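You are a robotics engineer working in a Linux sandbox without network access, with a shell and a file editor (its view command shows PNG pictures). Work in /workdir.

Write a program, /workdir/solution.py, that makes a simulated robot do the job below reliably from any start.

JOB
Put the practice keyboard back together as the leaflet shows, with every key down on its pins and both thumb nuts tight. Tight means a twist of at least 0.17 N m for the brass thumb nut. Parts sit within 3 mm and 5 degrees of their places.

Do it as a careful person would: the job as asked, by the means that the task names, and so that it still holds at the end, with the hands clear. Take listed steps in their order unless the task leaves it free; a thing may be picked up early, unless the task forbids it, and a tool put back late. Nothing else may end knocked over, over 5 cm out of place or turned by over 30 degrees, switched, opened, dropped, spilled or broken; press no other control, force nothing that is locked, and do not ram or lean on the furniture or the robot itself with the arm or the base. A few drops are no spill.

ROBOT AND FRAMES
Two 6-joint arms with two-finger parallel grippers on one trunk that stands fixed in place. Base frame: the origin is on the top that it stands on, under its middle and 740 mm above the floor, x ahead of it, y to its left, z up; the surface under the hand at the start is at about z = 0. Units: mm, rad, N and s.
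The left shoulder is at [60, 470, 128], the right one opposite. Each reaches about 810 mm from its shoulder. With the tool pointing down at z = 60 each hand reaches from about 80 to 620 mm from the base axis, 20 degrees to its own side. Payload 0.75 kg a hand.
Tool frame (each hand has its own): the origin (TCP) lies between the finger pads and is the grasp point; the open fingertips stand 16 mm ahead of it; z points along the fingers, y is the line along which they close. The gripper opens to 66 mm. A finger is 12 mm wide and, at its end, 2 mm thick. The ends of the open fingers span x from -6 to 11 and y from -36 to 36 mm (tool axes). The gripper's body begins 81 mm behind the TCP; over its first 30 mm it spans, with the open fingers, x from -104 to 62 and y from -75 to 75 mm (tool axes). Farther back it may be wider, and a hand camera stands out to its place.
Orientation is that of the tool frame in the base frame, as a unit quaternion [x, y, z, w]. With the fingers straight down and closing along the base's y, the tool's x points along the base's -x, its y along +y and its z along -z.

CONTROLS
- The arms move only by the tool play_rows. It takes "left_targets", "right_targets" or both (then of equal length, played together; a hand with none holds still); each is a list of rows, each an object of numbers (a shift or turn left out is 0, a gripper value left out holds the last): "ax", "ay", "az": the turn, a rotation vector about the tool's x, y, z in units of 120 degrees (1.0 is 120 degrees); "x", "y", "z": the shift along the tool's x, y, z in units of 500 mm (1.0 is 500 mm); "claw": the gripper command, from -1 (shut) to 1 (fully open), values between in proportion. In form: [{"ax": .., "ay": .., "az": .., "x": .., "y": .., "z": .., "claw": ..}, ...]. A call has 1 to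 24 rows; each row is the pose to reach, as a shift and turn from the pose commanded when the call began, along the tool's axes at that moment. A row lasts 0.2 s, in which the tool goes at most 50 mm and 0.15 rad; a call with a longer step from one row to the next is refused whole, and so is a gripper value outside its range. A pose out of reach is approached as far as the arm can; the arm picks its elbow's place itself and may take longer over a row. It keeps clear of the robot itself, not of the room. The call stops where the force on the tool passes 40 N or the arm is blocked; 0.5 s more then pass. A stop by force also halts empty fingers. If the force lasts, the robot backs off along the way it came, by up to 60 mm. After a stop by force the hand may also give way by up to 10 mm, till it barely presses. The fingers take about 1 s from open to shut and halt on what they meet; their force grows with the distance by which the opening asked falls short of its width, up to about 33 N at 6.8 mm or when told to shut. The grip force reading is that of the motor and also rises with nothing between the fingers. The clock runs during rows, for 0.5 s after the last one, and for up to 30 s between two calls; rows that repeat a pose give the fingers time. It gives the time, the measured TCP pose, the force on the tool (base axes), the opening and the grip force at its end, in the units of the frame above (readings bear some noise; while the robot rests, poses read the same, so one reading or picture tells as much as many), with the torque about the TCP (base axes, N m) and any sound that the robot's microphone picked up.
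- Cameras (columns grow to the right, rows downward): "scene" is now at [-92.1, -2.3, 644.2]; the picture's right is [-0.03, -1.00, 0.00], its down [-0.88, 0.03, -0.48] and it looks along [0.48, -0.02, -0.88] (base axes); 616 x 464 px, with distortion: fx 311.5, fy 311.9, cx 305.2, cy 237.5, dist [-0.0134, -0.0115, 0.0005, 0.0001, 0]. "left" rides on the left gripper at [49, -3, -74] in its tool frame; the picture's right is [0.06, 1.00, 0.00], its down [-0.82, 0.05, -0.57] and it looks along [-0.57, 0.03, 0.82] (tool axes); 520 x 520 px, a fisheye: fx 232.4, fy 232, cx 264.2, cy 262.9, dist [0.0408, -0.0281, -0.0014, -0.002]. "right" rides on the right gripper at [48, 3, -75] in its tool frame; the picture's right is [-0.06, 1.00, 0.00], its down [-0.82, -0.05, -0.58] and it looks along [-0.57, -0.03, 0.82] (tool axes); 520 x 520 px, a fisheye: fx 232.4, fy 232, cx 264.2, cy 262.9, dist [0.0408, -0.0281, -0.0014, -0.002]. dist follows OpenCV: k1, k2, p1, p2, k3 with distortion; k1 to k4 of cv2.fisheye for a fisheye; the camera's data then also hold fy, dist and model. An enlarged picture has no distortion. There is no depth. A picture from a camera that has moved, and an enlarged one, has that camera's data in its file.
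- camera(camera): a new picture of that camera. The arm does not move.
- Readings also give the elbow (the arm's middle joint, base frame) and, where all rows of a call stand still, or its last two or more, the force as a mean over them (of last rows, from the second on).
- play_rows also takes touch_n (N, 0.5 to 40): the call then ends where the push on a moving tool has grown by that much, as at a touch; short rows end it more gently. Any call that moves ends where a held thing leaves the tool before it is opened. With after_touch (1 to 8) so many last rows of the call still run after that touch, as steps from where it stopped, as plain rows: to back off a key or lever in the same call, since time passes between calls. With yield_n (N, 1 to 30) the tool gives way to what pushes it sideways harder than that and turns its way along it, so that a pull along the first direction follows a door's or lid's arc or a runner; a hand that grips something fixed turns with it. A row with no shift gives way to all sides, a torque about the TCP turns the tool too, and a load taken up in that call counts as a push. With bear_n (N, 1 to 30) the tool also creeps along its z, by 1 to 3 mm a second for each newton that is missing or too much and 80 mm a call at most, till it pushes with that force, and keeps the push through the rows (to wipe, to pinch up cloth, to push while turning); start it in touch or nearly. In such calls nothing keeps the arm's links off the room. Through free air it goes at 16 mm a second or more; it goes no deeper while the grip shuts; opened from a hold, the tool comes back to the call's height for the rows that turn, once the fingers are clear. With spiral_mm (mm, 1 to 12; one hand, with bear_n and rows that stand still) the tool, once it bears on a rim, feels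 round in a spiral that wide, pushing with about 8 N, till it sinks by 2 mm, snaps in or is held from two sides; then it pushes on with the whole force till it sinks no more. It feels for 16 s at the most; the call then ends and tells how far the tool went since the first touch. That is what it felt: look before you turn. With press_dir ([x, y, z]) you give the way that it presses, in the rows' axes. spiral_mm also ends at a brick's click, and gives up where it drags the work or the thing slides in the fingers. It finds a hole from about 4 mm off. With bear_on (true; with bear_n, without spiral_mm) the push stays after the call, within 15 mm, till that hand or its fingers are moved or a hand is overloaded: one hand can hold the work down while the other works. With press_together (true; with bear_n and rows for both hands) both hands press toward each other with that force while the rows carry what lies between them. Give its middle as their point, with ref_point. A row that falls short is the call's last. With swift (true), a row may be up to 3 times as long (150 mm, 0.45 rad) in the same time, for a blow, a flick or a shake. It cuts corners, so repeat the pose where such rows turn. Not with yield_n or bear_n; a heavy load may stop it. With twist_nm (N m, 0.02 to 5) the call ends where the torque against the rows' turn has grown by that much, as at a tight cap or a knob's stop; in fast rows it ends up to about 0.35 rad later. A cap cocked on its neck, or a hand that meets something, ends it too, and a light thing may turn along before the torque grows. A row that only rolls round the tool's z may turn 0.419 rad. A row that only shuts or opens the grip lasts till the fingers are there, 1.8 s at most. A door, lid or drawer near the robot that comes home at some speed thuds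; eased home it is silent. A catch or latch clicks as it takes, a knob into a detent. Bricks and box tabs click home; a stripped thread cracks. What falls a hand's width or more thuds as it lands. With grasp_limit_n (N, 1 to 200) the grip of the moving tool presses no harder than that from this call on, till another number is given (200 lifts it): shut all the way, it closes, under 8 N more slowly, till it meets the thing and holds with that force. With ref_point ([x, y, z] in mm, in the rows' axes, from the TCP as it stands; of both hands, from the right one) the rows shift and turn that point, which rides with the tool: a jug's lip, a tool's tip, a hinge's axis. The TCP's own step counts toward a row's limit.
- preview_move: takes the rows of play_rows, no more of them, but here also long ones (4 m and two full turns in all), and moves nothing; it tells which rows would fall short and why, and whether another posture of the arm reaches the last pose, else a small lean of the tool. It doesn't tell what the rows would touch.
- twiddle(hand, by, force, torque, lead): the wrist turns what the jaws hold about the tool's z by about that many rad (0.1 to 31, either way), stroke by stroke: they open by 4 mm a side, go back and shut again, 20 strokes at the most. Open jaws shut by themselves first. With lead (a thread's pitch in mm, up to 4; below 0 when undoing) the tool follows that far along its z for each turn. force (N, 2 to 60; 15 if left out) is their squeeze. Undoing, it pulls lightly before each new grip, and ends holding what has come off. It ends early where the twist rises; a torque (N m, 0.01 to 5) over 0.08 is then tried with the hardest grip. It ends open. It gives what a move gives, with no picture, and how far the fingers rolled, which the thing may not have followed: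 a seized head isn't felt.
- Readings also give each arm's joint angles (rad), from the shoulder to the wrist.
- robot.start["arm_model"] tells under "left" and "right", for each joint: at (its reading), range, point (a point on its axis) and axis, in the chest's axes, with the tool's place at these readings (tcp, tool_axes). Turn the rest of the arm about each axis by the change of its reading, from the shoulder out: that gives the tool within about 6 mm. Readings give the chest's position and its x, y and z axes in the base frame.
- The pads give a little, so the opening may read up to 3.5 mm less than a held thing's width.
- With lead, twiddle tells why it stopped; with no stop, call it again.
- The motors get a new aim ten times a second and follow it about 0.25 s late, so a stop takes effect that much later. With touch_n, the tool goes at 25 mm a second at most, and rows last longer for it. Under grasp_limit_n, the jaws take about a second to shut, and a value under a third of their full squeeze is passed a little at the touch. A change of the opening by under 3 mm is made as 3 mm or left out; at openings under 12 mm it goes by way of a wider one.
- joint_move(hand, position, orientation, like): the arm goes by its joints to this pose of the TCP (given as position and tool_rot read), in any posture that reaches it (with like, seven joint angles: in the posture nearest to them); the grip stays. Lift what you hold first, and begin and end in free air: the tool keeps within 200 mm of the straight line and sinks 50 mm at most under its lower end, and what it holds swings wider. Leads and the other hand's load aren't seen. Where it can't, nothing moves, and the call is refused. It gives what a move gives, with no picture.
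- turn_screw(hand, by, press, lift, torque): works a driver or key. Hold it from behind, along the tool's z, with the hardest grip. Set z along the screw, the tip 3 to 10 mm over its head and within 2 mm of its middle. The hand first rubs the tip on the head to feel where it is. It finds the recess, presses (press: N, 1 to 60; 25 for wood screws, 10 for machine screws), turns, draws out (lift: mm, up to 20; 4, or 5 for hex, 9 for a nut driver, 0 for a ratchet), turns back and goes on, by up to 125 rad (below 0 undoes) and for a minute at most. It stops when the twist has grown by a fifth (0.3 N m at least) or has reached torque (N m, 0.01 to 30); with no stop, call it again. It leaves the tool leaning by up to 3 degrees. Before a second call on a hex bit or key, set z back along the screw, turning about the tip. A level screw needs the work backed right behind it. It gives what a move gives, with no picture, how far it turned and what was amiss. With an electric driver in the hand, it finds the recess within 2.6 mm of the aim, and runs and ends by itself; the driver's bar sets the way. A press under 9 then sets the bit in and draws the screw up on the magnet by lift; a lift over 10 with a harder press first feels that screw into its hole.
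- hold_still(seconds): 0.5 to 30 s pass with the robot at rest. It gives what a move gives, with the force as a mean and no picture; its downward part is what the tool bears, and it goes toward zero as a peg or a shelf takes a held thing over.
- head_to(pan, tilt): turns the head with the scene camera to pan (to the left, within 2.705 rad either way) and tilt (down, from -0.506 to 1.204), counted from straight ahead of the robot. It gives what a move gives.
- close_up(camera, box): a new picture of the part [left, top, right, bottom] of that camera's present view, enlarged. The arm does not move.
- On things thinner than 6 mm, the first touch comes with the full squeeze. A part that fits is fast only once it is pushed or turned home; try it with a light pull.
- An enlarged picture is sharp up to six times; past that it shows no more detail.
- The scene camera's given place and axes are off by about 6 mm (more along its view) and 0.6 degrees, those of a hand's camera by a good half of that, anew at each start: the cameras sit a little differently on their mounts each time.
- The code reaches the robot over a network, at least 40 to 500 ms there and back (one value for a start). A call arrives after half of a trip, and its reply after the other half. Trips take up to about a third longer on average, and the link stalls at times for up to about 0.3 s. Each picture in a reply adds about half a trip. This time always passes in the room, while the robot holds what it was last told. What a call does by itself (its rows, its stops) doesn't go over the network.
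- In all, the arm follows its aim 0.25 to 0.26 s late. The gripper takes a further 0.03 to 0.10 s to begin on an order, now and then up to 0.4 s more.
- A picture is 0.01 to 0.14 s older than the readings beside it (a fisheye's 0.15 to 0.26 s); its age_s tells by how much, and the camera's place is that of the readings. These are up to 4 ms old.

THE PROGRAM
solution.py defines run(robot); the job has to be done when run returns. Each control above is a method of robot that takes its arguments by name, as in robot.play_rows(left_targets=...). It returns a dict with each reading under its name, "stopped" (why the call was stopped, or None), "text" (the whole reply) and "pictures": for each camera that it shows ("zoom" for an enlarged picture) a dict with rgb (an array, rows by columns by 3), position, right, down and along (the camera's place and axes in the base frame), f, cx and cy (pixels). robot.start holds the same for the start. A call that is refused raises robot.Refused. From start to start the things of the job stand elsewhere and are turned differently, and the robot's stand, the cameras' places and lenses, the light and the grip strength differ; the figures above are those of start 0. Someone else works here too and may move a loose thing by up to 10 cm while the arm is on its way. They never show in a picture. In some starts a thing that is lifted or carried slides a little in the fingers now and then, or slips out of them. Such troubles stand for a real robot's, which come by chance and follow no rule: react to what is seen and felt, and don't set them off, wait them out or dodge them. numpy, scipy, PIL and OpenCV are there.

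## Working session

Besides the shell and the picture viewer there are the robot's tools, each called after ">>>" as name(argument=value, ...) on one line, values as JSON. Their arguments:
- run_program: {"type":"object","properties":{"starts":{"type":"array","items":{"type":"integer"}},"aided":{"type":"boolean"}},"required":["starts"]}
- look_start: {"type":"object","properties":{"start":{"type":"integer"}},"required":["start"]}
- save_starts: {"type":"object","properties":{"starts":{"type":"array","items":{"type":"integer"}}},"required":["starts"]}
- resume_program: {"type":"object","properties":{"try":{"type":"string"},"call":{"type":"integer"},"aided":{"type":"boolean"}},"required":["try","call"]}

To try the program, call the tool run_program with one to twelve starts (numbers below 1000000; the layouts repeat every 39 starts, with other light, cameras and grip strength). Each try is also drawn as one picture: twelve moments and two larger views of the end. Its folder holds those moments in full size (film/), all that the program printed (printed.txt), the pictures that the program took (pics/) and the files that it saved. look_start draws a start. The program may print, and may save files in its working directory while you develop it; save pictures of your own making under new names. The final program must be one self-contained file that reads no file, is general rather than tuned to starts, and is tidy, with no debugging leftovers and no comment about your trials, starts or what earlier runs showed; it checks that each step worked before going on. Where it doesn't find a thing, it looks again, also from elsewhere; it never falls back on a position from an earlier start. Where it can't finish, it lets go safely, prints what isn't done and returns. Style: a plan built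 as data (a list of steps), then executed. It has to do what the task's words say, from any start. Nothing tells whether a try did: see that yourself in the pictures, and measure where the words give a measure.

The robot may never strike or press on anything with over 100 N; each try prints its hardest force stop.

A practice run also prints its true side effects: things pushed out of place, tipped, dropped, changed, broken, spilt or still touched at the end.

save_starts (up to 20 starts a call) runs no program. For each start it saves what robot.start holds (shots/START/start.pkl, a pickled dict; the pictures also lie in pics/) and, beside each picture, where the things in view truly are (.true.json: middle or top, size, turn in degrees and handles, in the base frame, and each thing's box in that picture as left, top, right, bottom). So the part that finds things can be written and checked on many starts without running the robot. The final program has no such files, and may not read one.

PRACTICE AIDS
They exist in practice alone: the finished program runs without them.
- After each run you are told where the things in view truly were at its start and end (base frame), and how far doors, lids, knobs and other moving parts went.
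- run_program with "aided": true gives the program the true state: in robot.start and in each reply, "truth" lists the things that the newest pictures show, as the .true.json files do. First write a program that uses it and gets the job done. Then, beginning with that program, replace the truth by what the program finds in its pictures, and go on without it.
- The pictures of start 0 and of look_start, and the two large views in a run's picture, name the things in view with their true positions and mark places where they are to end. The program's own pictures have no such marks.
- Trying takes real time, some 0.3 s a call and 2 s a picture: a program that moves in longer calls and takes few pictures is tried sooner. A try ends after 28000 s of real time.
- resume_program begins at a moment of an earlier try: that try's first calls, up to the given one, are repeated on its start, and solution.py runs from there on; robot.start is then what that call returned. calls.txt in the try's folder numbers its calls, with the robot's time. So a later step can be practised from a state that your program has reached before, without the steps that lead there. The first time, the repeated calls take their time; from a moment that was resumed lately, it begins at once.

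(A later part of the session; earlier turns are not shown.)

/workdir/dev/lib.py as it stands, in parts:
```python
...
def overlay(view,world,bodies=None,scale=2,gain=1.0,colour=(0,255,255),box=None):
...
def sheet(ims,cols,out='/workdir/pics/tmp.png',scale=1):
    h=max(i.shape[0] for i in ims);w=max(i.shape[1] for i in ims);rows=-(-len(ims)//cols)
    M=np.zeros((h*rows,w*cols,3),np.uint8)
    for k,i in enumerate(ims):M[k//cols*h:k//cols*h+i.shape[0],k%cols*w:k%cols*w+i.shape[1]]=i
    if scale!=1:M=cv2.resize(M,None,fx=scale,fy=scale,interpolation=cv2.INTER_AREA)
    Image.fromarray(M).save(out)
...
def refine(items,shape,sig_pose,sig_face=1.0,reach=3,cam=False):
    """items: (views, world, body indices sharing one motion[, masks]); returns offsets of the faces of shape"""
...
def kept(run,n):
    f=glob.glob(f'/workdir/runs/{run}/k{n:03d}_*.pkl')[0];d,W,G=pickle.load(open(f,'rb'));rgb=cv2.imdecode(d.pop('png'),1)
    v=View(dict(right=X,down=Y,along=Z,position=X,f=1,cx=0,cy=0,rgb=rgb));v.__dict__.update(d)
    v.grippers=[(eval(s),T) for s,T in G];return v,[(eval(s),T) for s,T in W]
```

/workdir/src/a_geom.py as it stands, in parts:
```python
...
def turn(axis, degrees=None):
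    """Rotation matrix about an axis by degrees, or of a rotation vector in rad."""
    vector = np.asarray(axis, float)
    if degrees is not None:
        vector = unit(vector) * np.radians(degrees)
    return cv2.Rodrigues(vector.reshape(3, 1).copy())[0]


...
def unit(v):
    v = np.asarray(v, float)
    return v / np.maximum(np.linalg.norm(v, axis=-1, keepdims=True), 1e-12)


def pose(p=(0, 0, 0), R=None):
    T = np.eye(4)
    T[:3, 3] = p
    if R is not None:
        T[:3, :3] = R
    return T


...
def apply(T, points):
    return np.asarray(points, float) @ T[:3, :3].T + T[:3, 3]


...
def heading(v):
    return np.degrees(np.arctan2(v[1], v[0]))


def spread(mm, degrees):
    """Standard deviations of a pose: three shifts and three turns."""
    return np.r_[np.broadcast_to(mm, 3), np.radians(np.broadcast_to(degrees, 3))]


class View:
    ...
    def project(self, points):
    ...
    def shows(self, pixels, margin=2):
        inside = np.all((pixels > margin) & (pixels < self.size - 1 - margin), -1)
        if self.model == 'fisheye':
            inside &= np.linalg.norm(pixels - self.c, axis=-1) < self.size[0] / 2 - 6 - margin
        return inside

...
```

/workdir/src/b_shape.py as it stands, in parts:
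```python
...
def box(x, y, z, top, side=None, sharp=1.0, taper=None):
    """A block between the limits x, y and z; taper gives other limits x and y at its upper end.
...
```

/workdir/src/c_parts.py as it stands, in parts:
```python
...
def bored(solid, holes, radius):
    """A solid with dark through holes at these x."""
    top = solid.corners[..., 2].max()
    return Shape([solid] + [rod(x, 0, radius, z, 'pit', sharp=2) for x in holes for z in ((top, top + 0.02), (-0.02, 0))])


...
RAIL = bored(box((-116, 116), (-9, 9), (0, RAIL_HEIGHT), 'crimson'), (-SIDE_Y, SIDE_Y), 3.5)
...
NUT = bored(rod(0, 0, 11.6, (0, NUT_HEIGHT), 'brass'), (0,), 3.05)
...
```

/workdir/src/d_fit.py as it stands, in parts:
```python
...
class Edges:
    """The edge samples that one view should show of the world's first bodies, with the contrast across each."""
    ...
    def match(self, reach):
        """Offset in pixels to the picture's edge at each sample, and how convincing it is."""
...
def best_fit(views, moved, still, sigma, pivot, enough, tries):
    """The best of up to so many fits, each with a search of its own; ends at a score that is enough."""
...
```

View /workdir/start0/pics/000_scene.png

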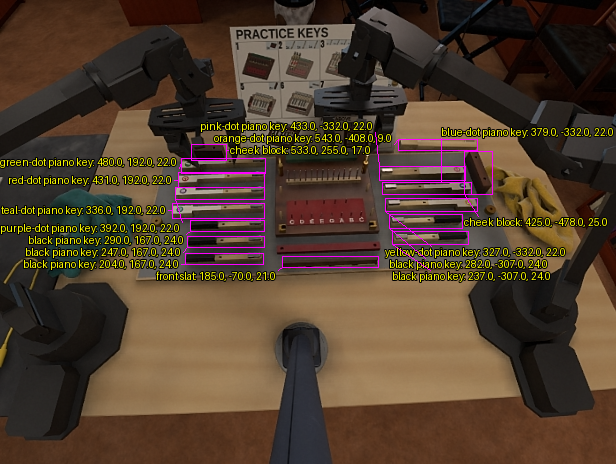

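```bash
cd /workdir; ls runs; ls runs/021*; cat runs/021*/log.txt | tail -40; cat dev/lib.py show.py; cat /tmp/c.py /tmp/d.py; ls pics | head -50
```

```text
002_start1
004_start1
005_start1
006_start1
007_start1
008_start1
009_start1
010_start1
011_start1
012_start1
013_start12
013_start35
014_start35
015_start0
015_start17
015_start2
015_start26
015_start28
015_start8
016_start12
017_start12
018_start12
019_start12
019_start35
019_start6
020_start1
020_start12
020_start35
021_start35
calls.txt
film
film.png
k001_sight.pkl
k002_sight.pkl
k003_sight.pkl
k004_sight.pkl
k005_sight.pkl
k006_sight.pkl
log.txt
pics
printed.txt
solution.py
 108 route red rail 1.6 [('right', array([0., 0., 3.]), array([-0.3,  0. , -1. ]), 0)]
 108   travel right [220.   2.  89.] via 2 margin 7.0 q [ 1.25  0.78  0.85 -0.04  1.77 -0.3 ]
 113   grip right 53.0 53.0 0.1 None
 114   sight red rail 0.55 147 [-1.53  0.49  4.16  1.21  0.08  0.2 ] sd [0.18 1.86 0.55 1.39 2.35 0.13]
 114     [k001]
 115   grip right 36.0 35.9 0.0 None
 118   glide right None [-0.48  0.34 -3.17 -0.21  0.17  0.01] [ 0.  7. -2.  2. -1. -0.] F [3.0, 10.6, -0.1]
 119   glide right None [ 0.73 -1.5   0.51 -0.15 -0.1   0.05] [-1. -4.  6. -3.  0. -1.] F [2.2, 9.6, -0.5]
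 120   sight red rail 0.15 172 [-6.13  0.   -0.19  0.   -0.17 -0.19] sd [0.33 2.01 1.9  1.26 1.5  0.26]
 120     [k002]
 122   glide right None [-0.3   0.41  0.58  0.11 -0.05  0.13] [ 1. -1. -1. -1. -1. -1.] F [-2.6, -9.5, -2.0]
 122 route red rail 1.6 [('right', array([0., 0., 3.]), array([-0.3,  0. , -1. ]), 0)]
 122   travel right [218.   1.  94.] via 0 margin 7.0 q [ 1.25  0.75  0.89 -0.04  1.74 -0.3 ]
 125   grip right 53.0 53.0 0.0 None
 126   sight red rail 0.54 217 [-9.89 -0.66  7.71 -0.5  -0.39  0.13] sd [0.13 3.5  1.43 1.37 1.27 0.11]
 126     [k003]
 126 route red rail 1.6 [('right', array([0., 0., 3.]), array([-0.3,  0. , -1. ]), 0)]
 126   travel right [208.   1. 102.] via 0 margin 7.0 q [ 1.28  0.74  0.88 -0.04  1.76 -0.28]
 128   grip right 53.0 53.0 0.0 None
 128   sight red rail 0.51 151 [ 1.16 -7.87 19.34 -2.79  0.02 -0.13] sd [0.23 1.92 1.77 1.65 2.99 0.19]
 129     [k004]
 129 route red rail 1.6 [('right', array([0., 0., 3.]), array([-0.3,  0. , -1. ]), 0)]
 129   travel right [209.  -3. 120.] via 0 margin 7.0 q [ 1.28  0.77  0.78 -0.06  1.89 -0.29]
 131   grip right 53.0 53.0 0.0 None
 131   sight red rail 0.48 144 [-0.34 -1.5   4.71 -0.01 -0.18 -0.02] sd [0.25 2.18 2.54 1.99 2.88 0.21]
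 131     [k005]
 133   grip right 36.0 35.9 0.1 None
 135   glide right None [-0.12  0.91 -0.35  0.23 -0.03 -0.13] [ 0.  1. -1.  1. -4.  3.] F [3.5, 11.2, 1.0]
 136   glide right None [ 0.2   0.2   2.76 -0.   -0.04 -0.02] [-0. -1. -8. -1.  9. -0.] F [2.6, 7.8, 1.0]
 137   sight red rail 0.48 171 [-0.06  0.56 -2.33  1.15 -0.01 -0.37] sd [0.15 1.34 1.33 1.   1.47 0.14]
 137     [k006]
 138   glide right None [-0.08 -0.5  -2.38 -0.21 -0.09 -0.1 ] [ 1.  3.  4. -2. -3.  3.] F [3.9, 10.8, -0.4]
 139   glide right None [ 0.46  0.51  0.49 -0.13 -0.07  0.03] [ 0.  4. -8. -2.  6. -0.] F [1.7, 9.3, -1.0]
 140   glide right 0 [ 0.09  0.05 -0.41 -0.25 -0.    0.07] [ 0.  4. -5. -1.  5. -1.] F [1.9, 9.0, 0.1]
 142   grip right 0 0.0 25.9 None
 143   grip right 36.0 35.9 0.0 None
 145   glide right None [-0.35 -1.86 -0.89  0.01  0.09  0.09] [-1. -8. 18.  1. -9. -2.] F [-2.4, -9.8, -1.6]
import glob,pickle,json,sys,time
for _f in sorted(glob.glob('/workdir/src/*.py')): exec(compile(open(_f).read(),_f,'exec'))
from PIL import Image
def log(*a):print(*a)
def keep(*a,**k):pass
np.set_printoptions(precision=2,suppress=True,linewidth=200)
def loadpic(path):
    path=path[:-4] if path.endswith('.png') else path
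    c=json.load(open(path+'.json'));c['rgb']=np.array(Image.open(path+'.png').convert('RGB'));return c
def overlay(view,world,bodies=None,scale=2,gain=1.0,colour=(0,255,255),box=None):
    im=np.clip(cv2.resize(view.rgb,None,fx=scale,fy=scale,interpolation=cv2.INTER_CUBIC).astype(float)*gain,0,255).astype(np.uint8)
    bodies=[i for i in range(len(world)) if world[i][0].owner is not None] if bodies is None else bodies
    if len(bodies):
        e=Edges(view,[world[i] for i in bodies]+[w for i,w in enumerate(world) if i not in bodies]+view.grippers,len(bodies),pitch=3,limit=6000)
        for p in e.pixels:
            u,v=np.rint((p+.5)*scale-.5).astype(int);im[v,u]=colour
            if scale>=3: im[v:v+2,u:u+2]=colour
    if box is not None: im=im[int(box[1]*scale):int(box[3]*scale),int(box[0]*scale):int(box[2]*scale)]
    return im
def sheet(ims,cols,out='/workdir/pics/tmp.png',scale=1):
    h=max(i.shape[0] for i in ims);w=max(i.shape[1] for i in ims);rows=-(-len(ims)//cols)
    M=np.zeros((h*rows,w*cols,3),np.uint8)
    for k,i in enumerate(ims):M[k//cols*h:k//cols*h+i.shape[0],k%cols*w:k%cols*w+i.shape[1]]=i
    if scale!=1:M=cv2.resize(M,None,fx=scale,fy=scale,interpolation=cv2.INTER_AREA)
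    Image.fromarray(M).save(out)
MAT0=Shape([box((-161,161),(-428,428),(0,8),'mat','wood',sharp=0)])
NAMES={'red-':0,'oran':1,'yell':2,'gree':3,'teal':4,'blue':5,'purp':6,'pink':7}
def truth_world(truth,y0):
    W=[(FRAME,pose((402.7,y0,0))),(MAT0,pose((331,y0,0)))]
    for t in truth:
        n=t['name'][:4]
        if t['tilt']>0: continue
        sh=WHITE_KEYS[NAMES[n]] if n in NAMES else {'blac':BLACK_KEY,'chee':CHEEK,'fron':SLAT}[n]
        R=turn(Z,t['yaw']+{'chee':90,'fron':0}.get(n,90))
        W.append((sh,pose(np.array(t['centre'])-R@sh.middle,R)))
        W[-1][1][2,3]=t['foot_top_z'][0]
    return W
def darkmask(view):
    g=cv2.GaussianBlur(view.rgb,(0,0),1.5).astype(float);d=((g.max(2)<62)&(g.max(2)-g.min(2)<22)).astype(np.uint8)
    d=cv2.morphologyEx(d,cv2.MORPH_OPEN,np.ones((3,3)))
    n,l=cv2.connectedComponents(d);m=l==l[505,260];m[:215]=0
    return cv2.dilate(m.astype(np.uint8),np.ones((11,11)))>0
def render(view,world,step=1):
    w,h=view.size;uv=np.stack(np.meshgrid(np.arange(0,w,step),np.arange(0,h,step)),-1)
    r=view.rays(uv.reshape(-1,2));c=np.concatenate([trace(world,view.T[:3,3],r[i:i+20000])[3] for i in range(0,len(r),20000)])
    return (np.exp(c)-14).reshape(uv.shape[0],uv.shape[1],3).clip(0,255).astype(np.uint8)
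def refine(items,shape,sig_pose,sig_face=1.0,reach=3,cam=False):
    """items: (views, world, body indices sharing one motion[, masks]); returns offsets of the faces of shape"""
    nf=len(shape.solids)*6;H=np.eye(nf)/sig_face**2;g=np.zeros(nf)
    for views,world,B in items:
        Js=[];Ks=[];os_=[];ws=[]
        for v in views:
            e=Edges(v,world+v.grippers,len(B),pitch=3,limit=3000)
            if not len(e):continue
            off,bel=e.match(reach);K=np.zeros((len(e),nf))
            for i in range(len(e)):
                sh,T=world[e.body[i]]
                if sh is not shape:continue
                s=e.sample[i];o=sh.owner[s];ed=sh.edge[s]
                sl=e.slope[i]@T[:3,:3]
                if ed<12:
                    ax=ed//4;sb,sc=divmod(ed%4,2);fa,fb=2*((ax+1)%3)+sb,2*((ax+2)%3)+sc
                    N=np.linalg.inv(np.array([sh.normals[o,fa],sh.normals[o,fb],sh.along[s]]))
                    K[i,6*o+fa]=sl@N[:,0];K[i,6*o+fb]=sl@N[:,1]
                else:
                    r=unit((apply(inv(T),e.points[i])-sh.centre[o])*[1,1,0]);K[i,6*o]=sl@r;K[i,6*o+1]=sl[0];K[i,6*o+2]=sl[1]
                    if ed<14:K[i,6*o+4+ed-12]=sl[2]*(2*(ed-12)-1)
            Js.append(e.jacobian(world[B[0]][1][:3,3]));Ks.append(K);os_.append(off);ws.append(bel/(1+(off/1.5)**2)/np.hypot(.45,.12/e.scale)**2/6)
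        if not Js:continue
        J,K,o,w=np.vstack(Js),np.vstack(Ks),np.concatenate(os_),np.concatenate(ws)
        A=np.linalg.inv(J.T@(J*w[:,None])+np.diag(sig_pose**-2.));C=K.T@(J*w[:,None])
        H+=K.T@(K*w[:,None])-C@A@C.T;g+=K.T@(w*o)-C@A@(J.T@(w*o))
    x=np.linalg.solve(H,g);sd=np.sqrt(np.diag(np.linalg.inv(H)))
    for i,s in enumerate(shape.solids):
        c=s.corners;lo,hi=c.reshape(8,3).min(0),c.reshape(8,3).max(0);d=x[6*i:6*i+6];u=sd[6*i:6*i+6]
        if s.round:print(i,s.top,'rod x %.2f y %.2f r %.2f z %.2f %.2f'%(shape.centre[i,0]+d[1],shape.centre[i,1]+d[2],shape.radius[i]+d[0],lo[2]-d[4],hi[2]+d[5]),'d',d[[1,2,0,4,5]],'sd',u[[1,2,0,4,5]])
        else:print(i,s.top,np.c_[lo-d[::2],hi+d[1::2]].ravel(),'d',d,'sd',u)
    return x
def mosaic0(tiles,f=900.):
    vs=[View(t) for t in tiles];span=np.array([[(-.5-v.c)/v.f,(v.size-.5-v.c)/v.f] for v in vs]).reshape(-1,2)
    c=-span.min(0)*f;size=tuple((np.ptp(span,axis=0)*f).astype(int));rgb=np.zeros((size[1],size[0],3),np.uint8)
    for v in vs:
        M=np.c_[np.diag(f/v.f),c-v.c*f/v.f]
        cv2.warpAffine(v.rgb,M,size,rgb,cv2.INTER_LINEAR,cv2.BORDER_TRANSPARENT)
    return View(dict(tiles[0],rgb=rgb,f=f,cx=c[0],cy=c[1]))
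Y0={0:-70,32:-70,1:80,25:80,28:80,36:80,4:30,11:30,17:30,22:30,30:30,38:30}
def kept(run,n):
    f=glob.glob(f'/workdir/runs/{run}/k{n:03d}_*.pkl')[0];d,W,G=pickle.load(open(f,'rb'));rgb=cv2.imdecode(d.pop('png'),1)
    v=View(dict(right=X,down=Y,along=Z,position=X,f=1,cx=0,cy=0,rgb=rgb));v.__dict__.update(d)
    v.grippers=[(eval(s),T) for s,T in G];return v,[(eval(s),T) for s,T in W]
exec(open('/workdir/dev/lib.py').read())
# show.py run cols scale n1 n2 ... [box=l,t,r,b] [raw]
args=[a for a in sys.argv[4:] if a.isdigit()];box=next((eval(a[4:]) for a in sys.argv if a.startswith('box=')),None);ims=[]
for n in map(int,args):
    v,W=kept(sys.argv[1],n);W=W+[g for g in v.grippers if g[0].owner is not None];v.grippers=[g for g in v.grippers if g[0].owner is None]
    ims.append(overlay(v,W,[] if 'raw' in sys.argv else None,float(sys.argv[3]),1.2,box=box))
sheet(ims,int(sys.argv[2]))
exec(open('/workdir/dev/lib.py').read())
from collections import defaultdict
R=defaultdict(list)
names={id(k.shape):k.name[:5] for k in [*KEYS,BLACK,CHEEKS,FRONT_SLAT,RED_RAIL,NUTS]}
for run in sys.argv[1:]:
  for f in sorted(glob.glob(f'/workdir/runs/{run}/k*_sight.pkl')):
    n=int(f.split('/k')[-1][:3]);v,W=kept(run,n)
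    r=fit([v],W[:1],W[1:],spread(1.5,1.5),apply(W[0][1],W[0][0].middle),searches=0,reaches=(2,))
    R[names[id(W[0][0])]].append((r.score,r.score,run[9:],n))
for k,v in R.items():
    a=np.array([x[:2] for x in v]);print(k,len(v),'score pct',np.percentile(a[:,0],[0,10,50,90]),'support',np.percentile(a[:,1],[0,10,50,90]))
    print('   ',[(round(float(s),2),r,n) for s,u,r,n in sorted(v,key=lambda x:x[1])[:22 if k=="white" else 9]])
exec(open('/workdir/dev/lib.py').read())
items=[]
for run in ('020_start35','020_start1'):
  for f in sorted(glob.glob(f'/workdir/runs/{run}/k*_sight.pkl')):
    v,W=kept(run,int(f.split('/k')[-1][:3]))
    if W[0][0] is BLACK_KEY: items.append(([v],W,[0]))
refine(items,BLACK_KEY,spread(1.5,1.5))
a.png
b.png
cal_12left.png
cal_35left.png
cal_35right.png
f0.png
f17.png
f2.png
f26.png
f28.png
f8.png
tmp.png
tmp2.png
```

```bash
cd /workdir; ls runs/002_start1/pics runs/004_start1/pics | head -60; python show.py 021_start35 3 1.2 1 2 3 raw
```

```text
runs/002_start1/pics:
000_left.json
000_left.png
000_right.json
000_right.png
000_scene.json
000_scene.png

runs/004_start1/pics:
000_left.json
000_left.png
000_right.json
000_right.png
000_scene.json
000_scene.png
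002_scene.json
002_scene.png
003_zoom.json
003_zoom.png
004_zoom.json
004_zoom.png
005_zoom.json
005_zoom.png
006_zoom.json
006_zoom.png
007_zoom.json
007_zoom.png
008_zoom.json
008_zoom.png
```

View /workdir/pics/tmp.png

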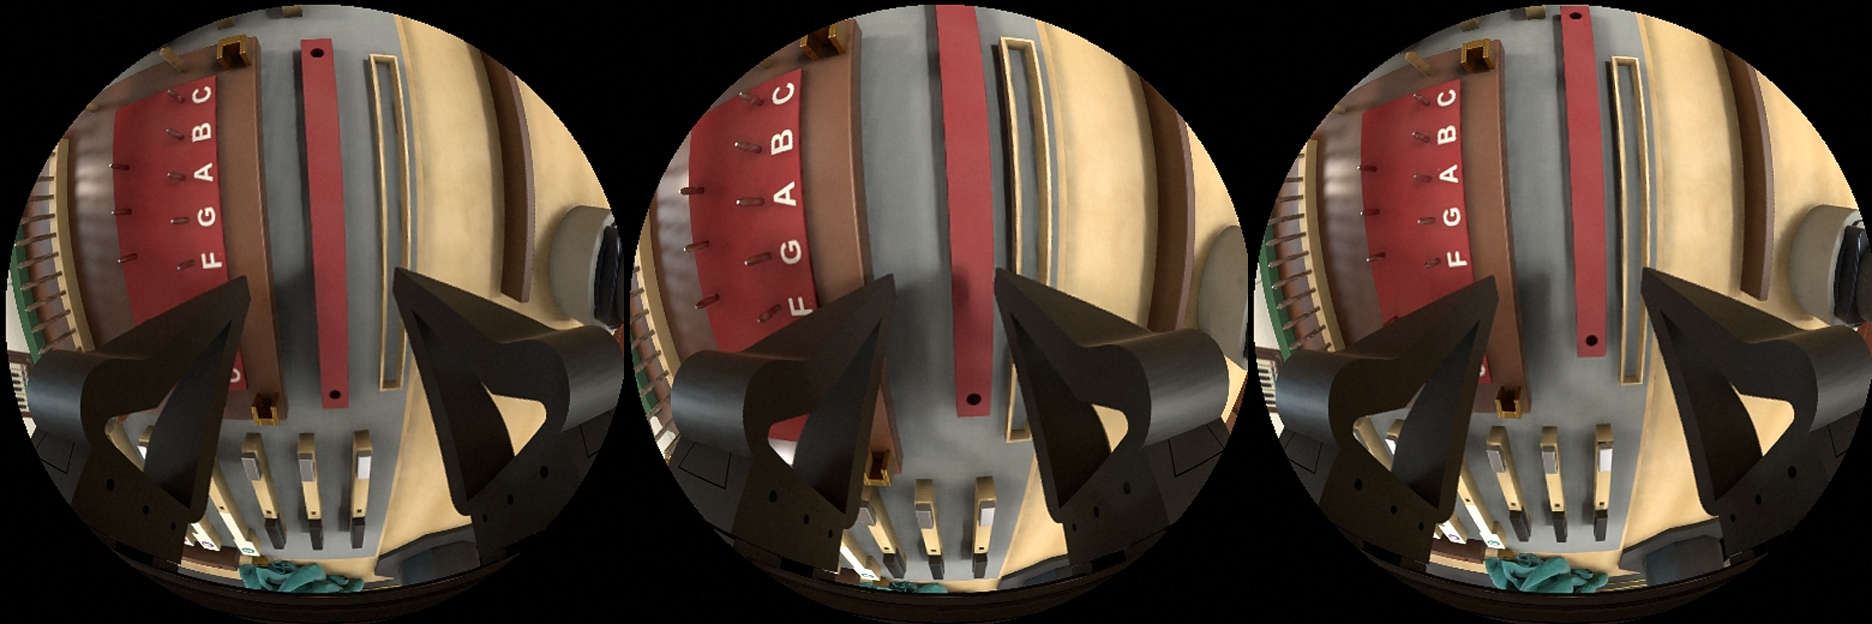

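```bash
cd /workdir; python - <<'E'
from PIL import Image
import glob
fs=sorted(glob.glob('runs/004_start1/pics/*zoom.png'))
ims=[Image.open(f) for f in fs];print([i.size for i in ims])
w,h=ims[0].size
M=Image.new('RGB',(w*3,h*2))
for k,i in enumerate(ims):M.paste(i,(k%3*w,k//3*h))
M.save('pics/tmp.png')
E
```

```text
[(616, 462), (616, 462), (616, 462), (616, 462), (616, 462), (616, 462)]
```

View /workdir/pics/tmp.png

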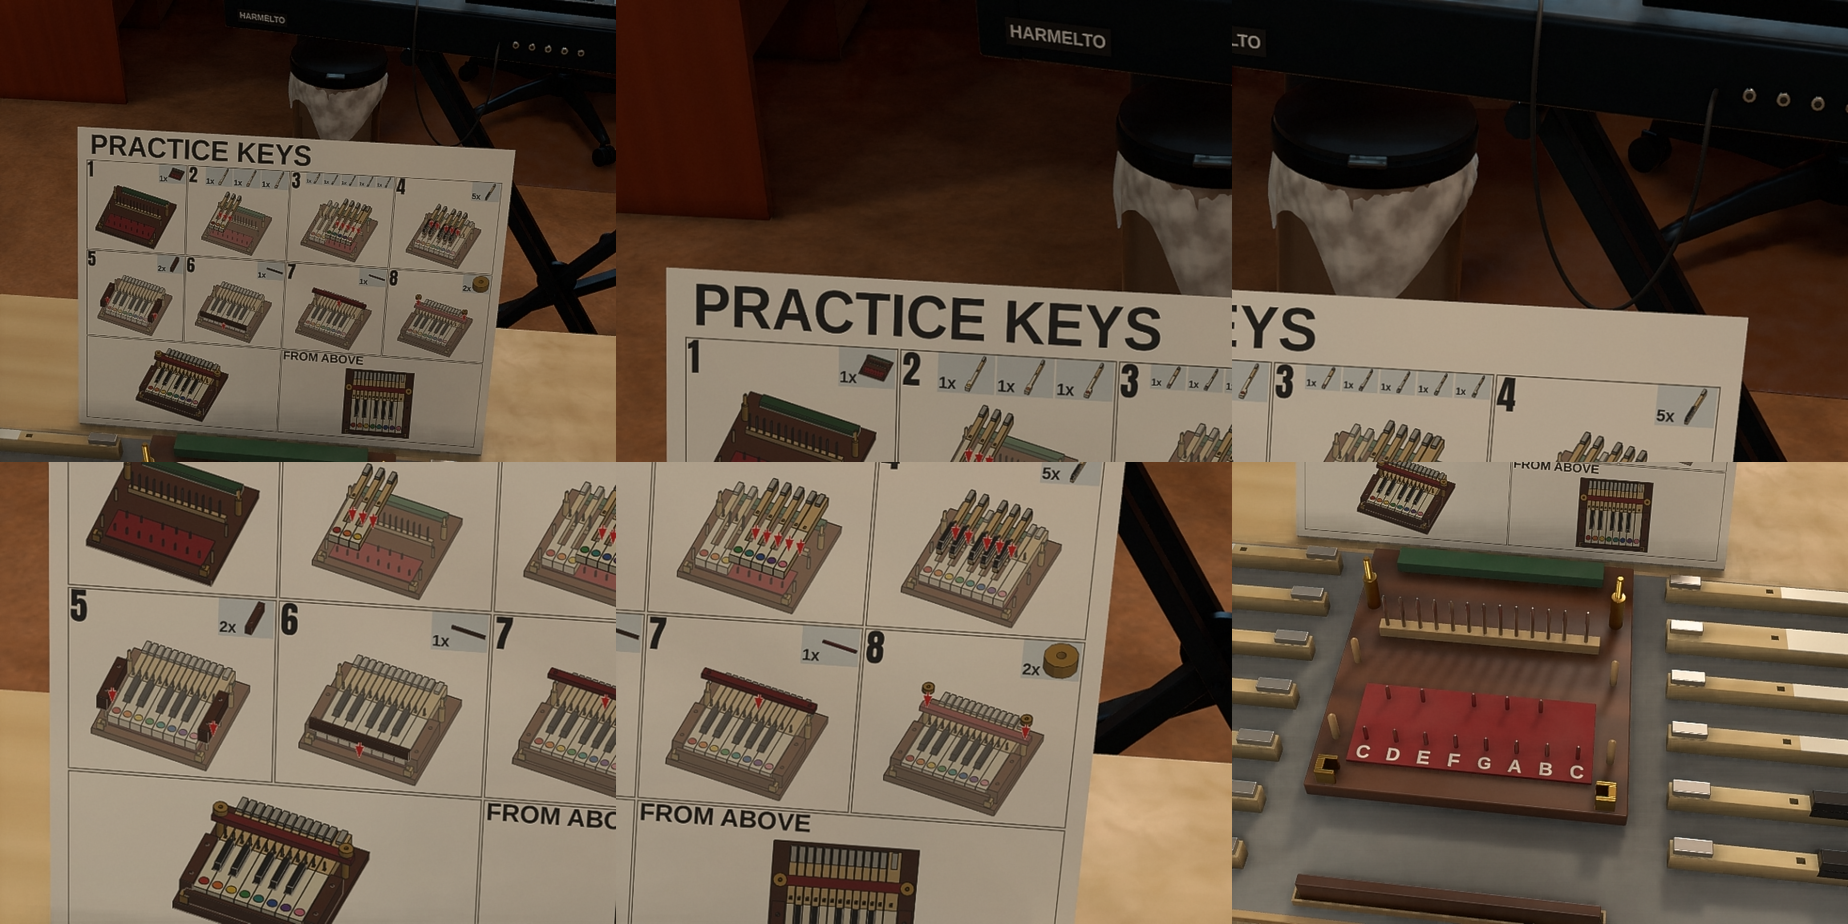

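```bash
cd /workdir; cat > /tmp/e.py <<'E'
exec(open('/workdir/dev/lib.py').read())
vs=[kept('021_start35',n) for n in (2,3,4,5,6)]
views=[v for v,W in vs];W=vs[0][1]
print(W[0][1][:3,3])
T=W[0][1].copy();T=pose((T[0,3]-14,T[1,3],8),turn(Z,heading(T[:3,0])))
for H in (8,10,12,14):
    R=bored(box((-116,116),(-9,9),(0,H),'crimson'),(-107,107),3.5)
    r=best_fit(views,[(R,T)],W[1:],spread((5,5,3),(1,1,1.5)),T[:3,3],0.9,4)
    T2=r.motion@T;print(H,r.score,T2[:3,3],T2[2,:3])
    refine([(views,[(R,T2)]+W[1:],[0])],R,spread(3,2),sig_face=2)
sheet([overlay(v,[(R,T2)]+W[1:],[0],1.5) for v in views[:3]],3)
E
python /tmp/e.py
```

```text
[217.42 -21.67  13.31]
8 0.5048274829379864 [179.55 -21.67   4.28] [-0.02  0.07  1.  ]
0 crimson [-114.17  114.13   -8.98    8.78   -0.42    8.34] d [-1.83 -1.87 -0.02 -0.22  0.42  0.34] sd [1.27 1.34 0.96 0.96 1.32 1.19]
1 pit rod x -105.93 y 0.20 r 3.15 z 8.00 7.45 d [ 1.07  0.2  -0.35  0.   -0.57] sd [1.29 1.   0.23 2.   1.62]
2 pit rod x -107.00 y 0.00 r 3.50 z -0.02 0.00 d [0. 0. 0. 0. 0.] sd [2. 2. 2. 2. 2.]
3 pit rod x 106.05 y 0.15 r 4.05 z 8.00 8.87 d [-0.95  0.15  0.55  0.    0.85] sd [1.37 1.02 0.3  2.   1.56]
4 pit rod x 107.00 y 0.00 r 3.50 z -0.02 0.00 d [0. 0. 0. 0. 0.] sd [2. 2. 2. 2. 2.]
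10 0.1340640965937557 [207.02 -23.12  13.36] [-0.03 -0.01  1.  ]
0 crimson [-116.54  116.07   -9.3     9.38    0.35    8.55] d [ 0.54  0.07  0.3   0.38 -0.35 -1.45] sd [1.66 1.99 1.2  1.2  1.97 1.58]
1 pit rod x -107.14 y 0.03 r 3.33 z 10.00 10.11 d [-0.14  0.03 -0.17  0.    0.09] sd [1.84 1.76 1.63 2.   1.94]
2 pit rod x -107.00 y 0.00 r 3.50 z -0.02 0.00 d [0. 0. 0. 0. 0.] sd [2. 2. 2. 2. 2.]
3 pit rod x 107.34 y 0.02 r 3.13 z 10.00 10.32 d [ 0.34  0.02 -0.37  0.    0.3 ] sd [1.89 1.92 1.82 2.   1.91]
4 pit rod x 107.00 y 0.00 r 3.50 z -0.02 0.00 d [0. 0. 0. 0. 0.] sd [2. 2. 2. 2. 2.]
12 0.13950539170974757 [207.21 -14.9   11.68] [-0.03 -0.03  1.  ]
0 crimson [-116.93  116.58   -9.24    9.42    0.12   10.49] d [ 0.93  0.58  0.24  0.42 -0.12 -1.51] sd [1.57 1.87 1.12 1.12 1.95 1.5 ]
1 pit rod x -107.05 y -0.03 r 3.45 z 12.00 12.05 d [-0.05 -0.03 -0.05  0.    0.03] sd [1.75 1.6  1.37 2.   1.92]
2 pit rod x -107.00 y 0.00 r 3.50 z -0.02 0.00 d [0. 0. 0. 0. 0.] sd [2. 2. 2. 2. 2.]
3 pit rod x 107.64 y -0.08 r 3.02 z 12.00 12.72 d [ 0.64 -0.08 -0.48  0.    0.7 ] sd [1.8  1.67 1.58 2.   1.8 ]
4 pit rod x 107.00 y 0.00 r 3.50 z -0.02 0.00 d [0. 0. 0. 0. 0.] sd [2. 2. 2. 2. 2.]
14 0.16455270075213202 [181.44 -19.14   2.88] [ 0.01 -0.01  1.  ]
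0 crimson [-115.22  115.75   -8.33    8.51   -1.16   15.08] d [-0.78 -0.25 -0.67 -0.49  1.16  1.08] sd [1.26 1.87 0.98 0.98 1.8  1.27]
1 pit rod x -107.83 y 0.01 r 3.29 z 14.00 13.95 d [-0.83  0.01 -0.21  0.   -0.07] sd [1.36 1.03 0.19 2.   1.58]
2 pit rod x -107.00 y 0.00 r 3.50 z -0.02 0.00 d [0. 0. 0. 0. 0.] sd [2. 2. 2. 2. 2.]
3 pit rod x 107.44 y -0.06 r 2.98 z 14.00 14.11 d [ 0.44 -0.06 -0.52  0.    0.09] sd [1.6  1.2  0.79 2.   1.72]
4 pit rod x 107.00 y 0.00 r 3.50 z -0.02 0.00 d [0. 0. 0. 0. 0.] sd [2. 2. 2. 2. 2.]
```

```bash
cd /workdir; cat > /tmp/e.py <<'E'
exec(open('/workdir/dev/lib.py').read())
ims=[]
for run in ('020_start35','020_start12'):
  for f in sorted(glob.glob(f'runs/{run}/k*_calib.pkl')):
    v,W=kept(run,int(f.split('/k')[-1][:3]))
    i=[s is RAIL for s,T in W].index(True)
    p=v.project(apply(W[i][1],RAIL.corners));
    if not v.shows(p).all(): continue
    d=unit(v.T[:3,3]-W[i][1][:3,3])
    lo=np.maximum(p.min(0)-12,0);hi=p.max(0)+12
    if d[2]<0.8:
        print(run,f[-14:],d,W[i][1][:3,3],lo,hi)
        s=600/max(hi-lo);ims.append(overlay(v,W,[],s,1.4,box=(*lo,*hi)))
sheet(ims[:9],3)
E
python /tmp/e.py
```

```text
020_start35 k004_calib.pkl [0.57 0.42 0.7 ] [218.96 -22.25   9.15] [114.96 220.8 ] [289.77 268.94]
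020_start35 k006_calib.pkl [0.41 0.48 0.77] [218.96 -22.25   9.15] [307.8   36.03] [477.02 202.02]
020_start35 k008_calib.pkl [0.58 0.5  0.65] [218.96 -22.25   9.15] [105.44 255.29] [299.17 331.44]
020_start35 k012_calib.pkl [ 0.57 -0.43  0.7 ] [218.96 -22.25   9.15] [247.2  223.55] [421.85 277.93]
020_start35 k014_calib.pkl [ 0.39 -0.47  0.8 ] [218.96 -22.25   9.15] [53.65 45.75] [211.94 224.42]
020_start35 k016_calib.pkl [-0.17 -0.83  0.53] [218.96 -22.25   9.15] [292.51  41.57] [385.25 151.82]
020_start35 k018_calib.pkl [ 0.58 -0.48  0.66] [218.96 -22.25   9.15] [241.42 265.44] [436.12 335.2 ]
020_start12 k004_calib.pkl [0.57 0.42 0.7 ] [230.75 -12.31   8.4 ] [114.78 229.14] [290.25 275.13]
020_start12 k006_calib.pkl [0.39 0.49 0.78] [230.75 -12.31   8.4 ] [305.72  36.16] [475.66 203.41]
020_start12 k008_calib.pkl [-0.11  0.84  0.54] [230.75 -12.31   8.4 ] [147.23  73.52] [189.54 193.  ]
020_start12 k009_calib.pkl [0.57 0.49 0.66] [230.75 -12.31   8.4 ] [108.23 256.66] [301.34 336.78]
020_start12 k013_calib.pkl [ 0.57 -0.44  0.7 ] [230.75 -12.31   8.4 ] [251.79 219.39] [424.79 279.72]
020_start12 k015_calib.pkl [ 0.38 -0.47  0.8 ] [230.75 -12.31   8.4 ] [61.06 50.03] [207.6  228.84]
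020_start12 k017_calib.pkl [-0.17 -0.83  0.53] [230.75 -12.31   8.4 ] [301.02  45.8 ] [386.04 157.91]
020_start12 k019_calib.pkl [ 0.56 -0.51  0.66] [230.75 -12.31   8.4 ] [245.6  262.06] [439.12 323.54]
```

View /workdir/pics/tmp.png

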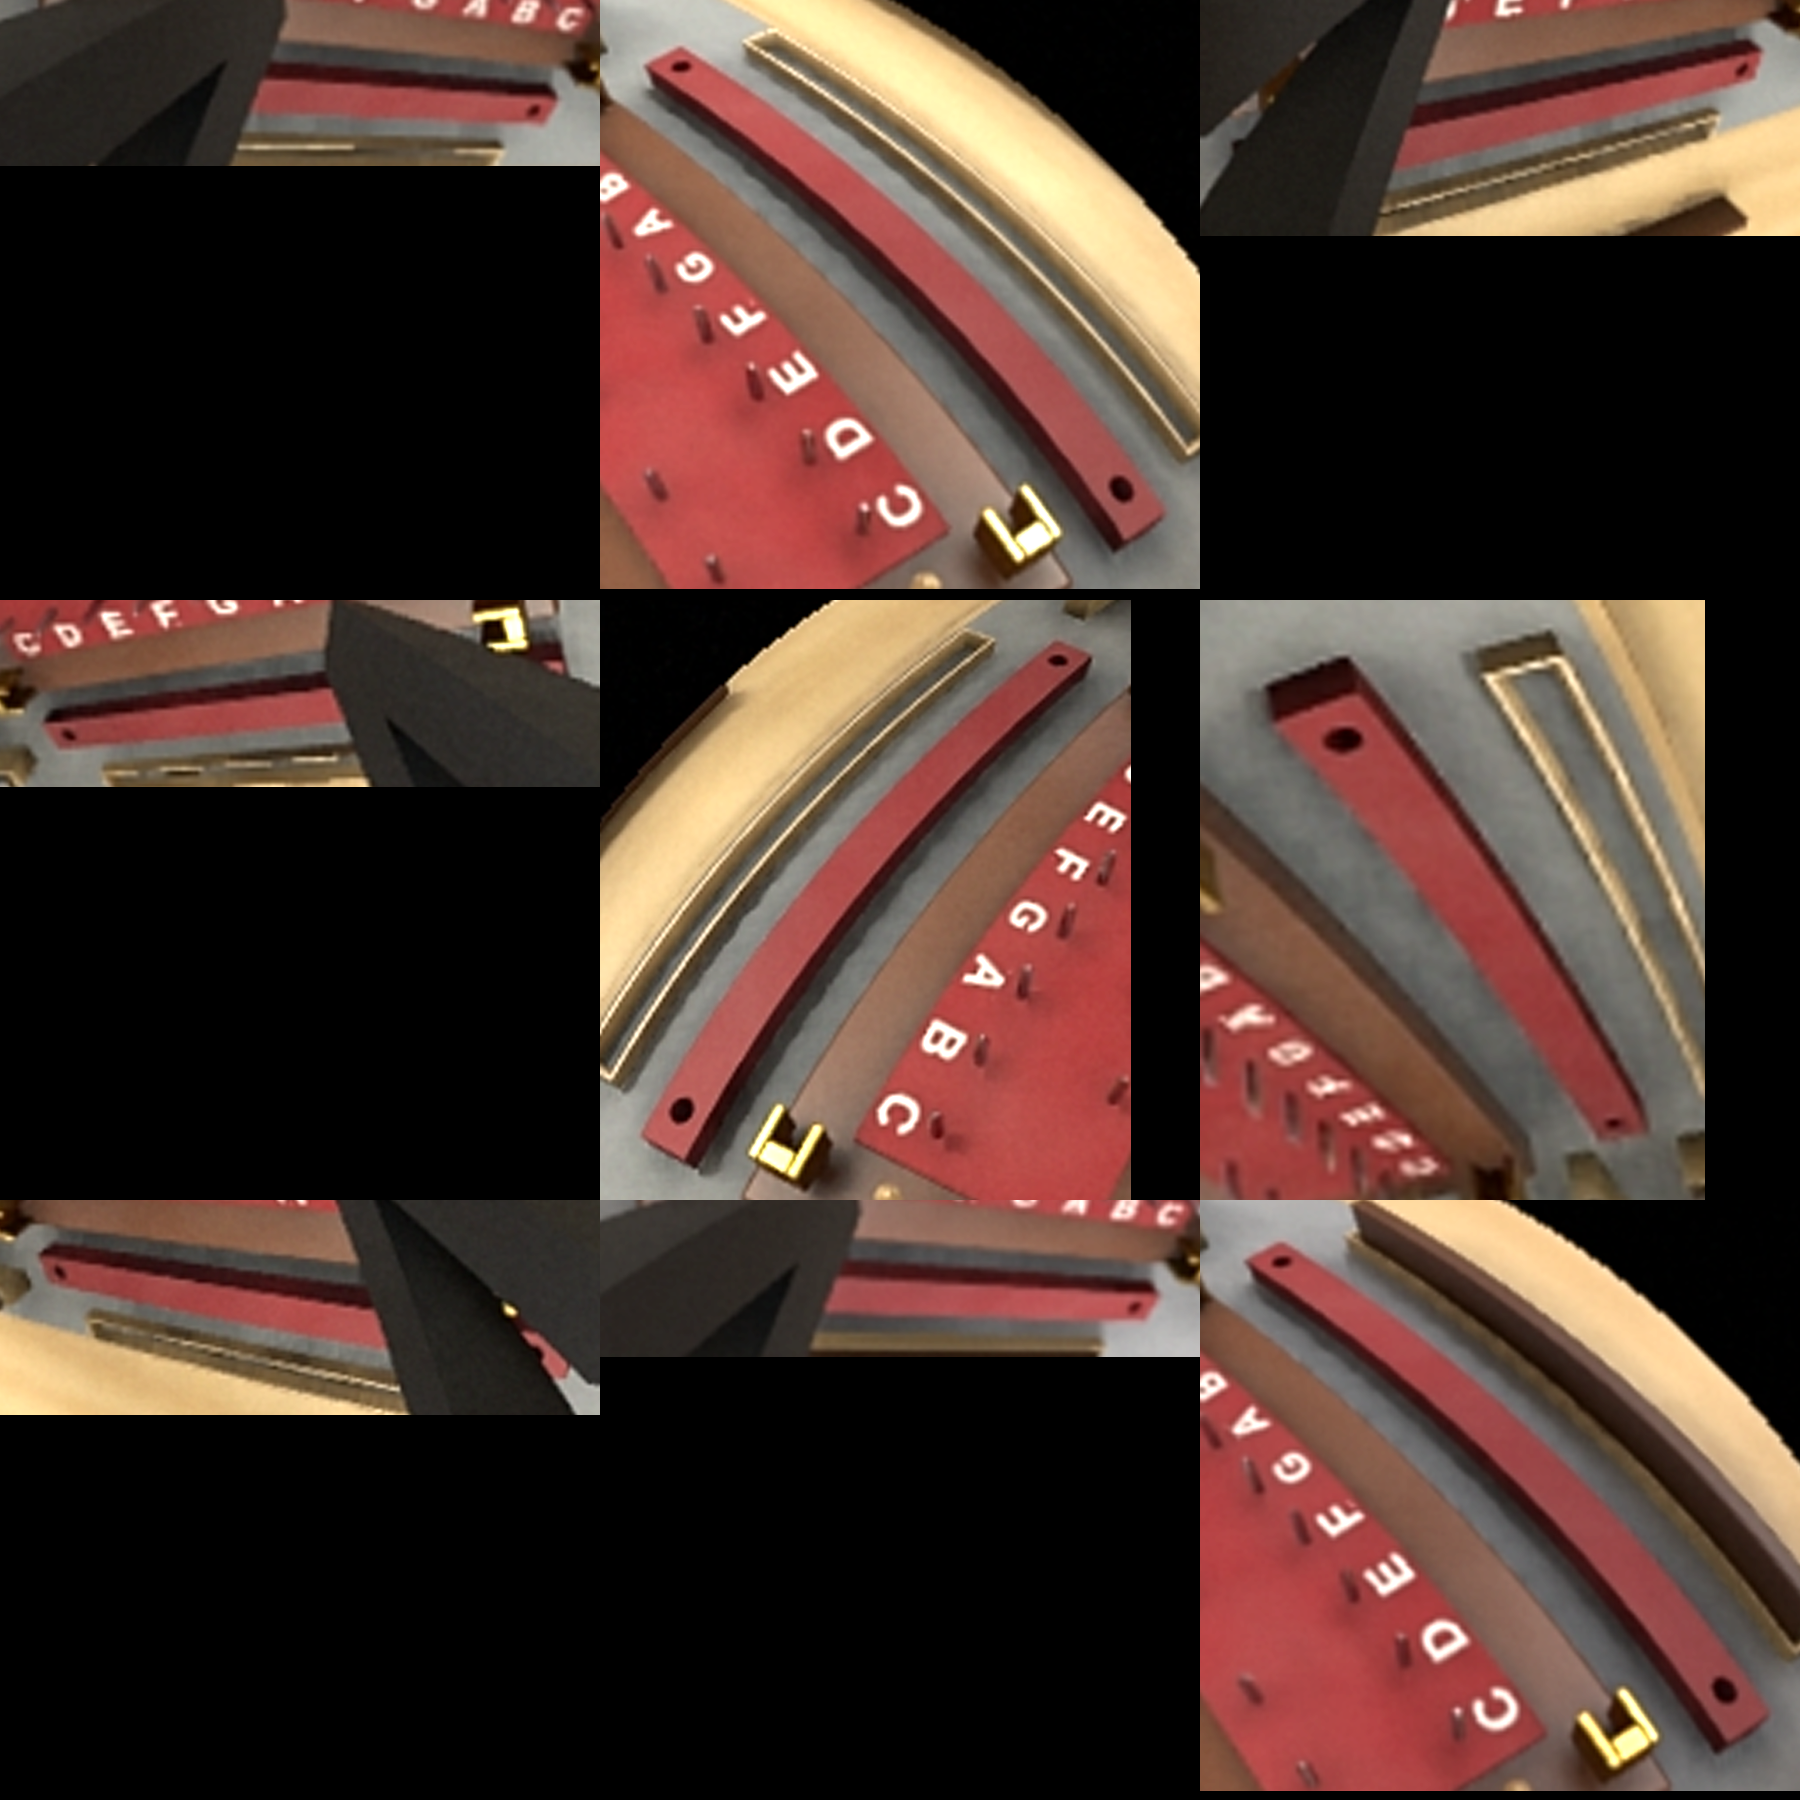

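```bash
cd /workdir; cat > /tmp/e.py <<'E'
exec(open('/workdir/dev/lib.py').read())
sets=[]
for run in ('020_start35','020_start12','020_start1'):
  vs=[kept(run,int(f.split('/k')[-1][:3])) for f in sorted(glob.glob(f'runs/{run}/k*_calib.pkl'))]
  W=vs[0][1];sets.append(([v for v,_ in vs],W))
for H in (10,12):
  R=bored(box((-116,116),(-9,9),(0,H),'crimson'),(-107,107),3.5)
  items=[]
  for views,W in sets:
    i=[s is RAIL for s,T in W].index(True);T=W[i][1];rest=W[:i]+W[i+1:]
    r=best_fit(views,[(R,T)],rest,spread((2,2,2),(1,1,1)),T[:3,3],0.9,2);T2=r.motion@T;print(H,r.score,T2[:3,3],T2[2,:3]);items.append((views,[(R,T2)]+rest,[0]))
  refine(items,R,spread(3,2),sig_face=2)
items=[]
for views,W in sets:
  for i in [i for i,(s,T) in enumerate(W) if s is NUT]:
    T=W[i][1];rest=W[:i]+W[i+1:]
    r=best_fit(views,[(NUT,T)],rest,spread((2,2,2),(1,1,1)),T[:3,3],0.9,2);T2=r.motion@T;print('nut',r.score,r.count,T2[:3,3],T2[2,:3]);items.append((views,[(NUT,T2)]+rest,[0]))
refine(items,NUT,spread(3,2),sig_face=2)
E
python /tmp/e.py
```

```text
10 0.6942533852429403 [218.7  -22.25  10.02] [ 0.   -0.01  1.  ]
10 0.5962450357831324 [229.79 -11.91  10.41] [0.   0.01 1.  ]
10 0.8339687139750385 [113.02  35.25   3.5 ] [-0.01  0.02  1.  ]
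0 crimson [-117.64  117.52   -9.32    9.25    0.15    9.78] d [ 1.64  1.52  0.32  0.25 -0.15 -0.22] sd [0.88 0.88 0.87 0.87 0.87 0.87]
1 pit rod x -106.62 y 0.04 r 3.15 z 10.00 10.15 d [ 0.38  0.04 -0.35  0.    0.13] sd [0.88 0.88 0.12 2.   0.89]
2 pit rod x -107.00 y 0.00 r 3.50 z -0.02 0.00 d [0. 0. 0. 0. 0.] sd [2. 2. 2. 2. 2.]
3 pit rod x 106.64 y -0.06 r 3.14 z 10.00 10.10 d [-0.36 -0.06 -0.36  0.    0.08] sd [0.88 0.88 0.13 2.   0.9 ]
4 pit rod x 107.00 y 0.00 r 3.50 z -0.02 0.00 d [0. 0. 0. 0. 0.] sd [2. 2. 2. 2. 2.]
12 0.6793124700674924 [218.42 -22.29   8.06] [0.   0.01 1.  ]
12 0.5865501490876922 [229.5  -12.14   8.79] [-0.   -0.02  1.  ]
12 0.7799647764822829 [112.34  35.27   1.45] [-0.01  0.02  1.  ]
0 crimson [-117.65  117.57   -9.29    9.15    1.38   11.48] d [ 1.65  1.57  0.29  0.15 -1.38 -0.52] sd [0.88 0.88 0.87 0.87 0.87 0.87]
1 pit rod x -106.65 y -0.02 r 3.13 z 12.00 11.75 d [ 0.35 -0.02 -0.37  0.   -0.27] sd [0.88 0.88 0.12 2.   0.89]
2 pit rod x -107.00 y 0.00 r 3.50 z -0.02 0.00 d [0. 0. 0. 0. 0.] sd [2. 2. 2. 2. 2.]
3 pit rod x 106.56 y -0.09 r 3.10 z 12.00 11.81 d [-0.44 -0.09 -0.4   0.   -0.21] sd [0.88 0.88 0.13 2.   0.9 ]
4 pit rod x 107.00 y 0.00 r 3.50 z -0.02 0.00 d [0. 0. 0. 0. 0.] sd [2. 2. 2. 2. 2.]
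nut 0.5082516823783343 65 [ 305.13 -422.05   17.57] [-0.1 -1.   0. ]
nut 0.49907376447712914 69 [328.78 403.14   8.56] [-0. -0.  1.]
nut 0.5068169581394393 81 [315.92 396.57   9.79] [0.01 0.01 1.  ]
nut 0.6426349083408377 69 [ 317.58 -420.22    9.01] [ 0. -0.  1.]
nut 0.5472126201888239 79 [ 310.94 -321.35    9.98] [-0.   -0.01  1.  ]
nut 0.47033644312760825 63 [345.37 493.53   7.69] [ 0.   -0.01  1.  ]
0 brass rod x 0.23 y -0.61 r 10.63 z 1.84 12.46 d [ 0.23 -0.61 -0.97 -1.84 -0.04] sd [1.   0.99 0.18 0.93 0.9 ]
1 pit rod x -0.05 y -0.21 r 3.77 z 12.50 13.00 d [-0.05 -0.21  0.72  0.    0.48] sd [1.17 1.36 0.74 2.   1.11]
2 pit rod x -0.69 y 0.59 r 3.98 z -0.02 0.33 d [-0.69  0.59  0.93  0.    0.33] sd [1.81 1.79 1.64 2.   1.92]
```

```bash
cd /workdir; cp /tmp/c.py /tmp/d.py /tmp/b.py dev/ 2>/dev/null; python /tmp/c.py 020_start35 020_start1
```

```text
white 140 score pct [0.01 0.74 0.88 0.94] support [0.01 0.74 0.88 0.94]
    [(0.01, '35', 46), (0.02, '35', 45), (0.49, '35', 73), (0.57, '35', 72), (0.59, '1', 28), (0.62, '1', 39), (0.63, '1', 73), (0.72, '1', 49), (0.72, '1', 38), (0.73, '1', 44), (0.73, '1', 41), (0.74, '1', 32), (0.74, '35', 76), (0.74, '1', 40), (0.75, '35', 74), (0.76, '1', 70), (0.76, '35', 78), (0.77, '1', 68), (0.78, '1', 69), (0.79, '1', 30), (0.79, '1', 43), (0.8, '1', 71)]
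black 80 score pct [0.19 0.26 0.54 0.82] support [0.19 0.26 0.54 0.82]
    [(0.19, '35', 106), (0.19, '35', 98), (0.21, '35', 96), (0.22, '35', 105), (0.23, '1', 94), (0.25, '1', 96), (0.25, '1', 95), (0.25, '35', 122), (0.26, '35', 118)]
cheek 38 score pct [0.56 0.64 0.81 0.92] support [0.56 0.64 0.81 0.92]
    [(0.56, '1', 140), (0.62, '35', 146), (0.63, '1', 134), (0.64, '1', 131), (0.64, '1', 130), (0.68, '1', 133), (0.7, '35', 134), (0.74, '1', 135), (0.74, '35', 135)]
front 19 score pct [0.5  0.54 0.69 0.82] support [0.5  0.54 0.69 0.82]
    [(0.5, '1', 157), (0.5, '1', 162), (0.55, '1', 153), (0.55, '1', 152), (0.56, '1', 161), (0.57, '1', 160), (0.6, '1', 159), (0.66, '1', 158), (0.66, '1', 156)]
red r 39 score pct [0.16 0.18 0.48 0.69] support [0.16 0.18 0.48 0.69]
    [(0.16, '35', 175), (0.16, '35', 174), (0.18, '35', 168), (0.18, '35', 170), (0.18, '35', 173), (0.18, '1', 164), (0.19, '1', 180), (0.19, '35', 171), (0.21, '35', 172)]
```

```bash
cd /workdir; cat > dev/found.py <<'E'
exec(open('/workdir/dev/lib.py').read())
# found.py run scale n... : edge samples coloured by whether they are found
def found_im(v,W,scale,box=None,gain=1.5):
    e=Edges(v,W+v.grippers,1,limit=700);off,bel=e.match(2);noise=np.hypot(.45,.12/e.scale);f=bel*np.exp(-.5*(off/(2*noise))**2)
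    im=np.clip(cv2.resize(v.rgb,None,fx=scale,fy=scale,interpolation=cv2.INTER_CUBIC).astype(float)*gain,0,255).astype(np.uint8)
    for p,g,s in zip(e.pixels,f,e.sharp):
        cv2.circle(im,tuple(np.rint((p+.5)*scale-.5).astype(int).tolist()),1 if s<.3 else 2,(0,255,0) if g>.5 else (255,255,0) if g>.25 else (255,0,0),-1)
    lo=np.maximum(e.pixels.min(0)-15,0)*scale;hi=(e.pixels.max(0)+15)*scale
    return im[int(lo[1]):int(hi[1]),int(lo[0]):int(hi[0])]
if __name__=='__main__' and len(sys.argv)>3:
    sheet([found_im(*kept(sys.argv[1],int(n)),float(sys.argv[2])) for n in sys.argv[3:]],len(sys.argv)-3)
E
python dev/found.py 020_start35 3 106 98 96 105 122
```

```text
(no output)
```

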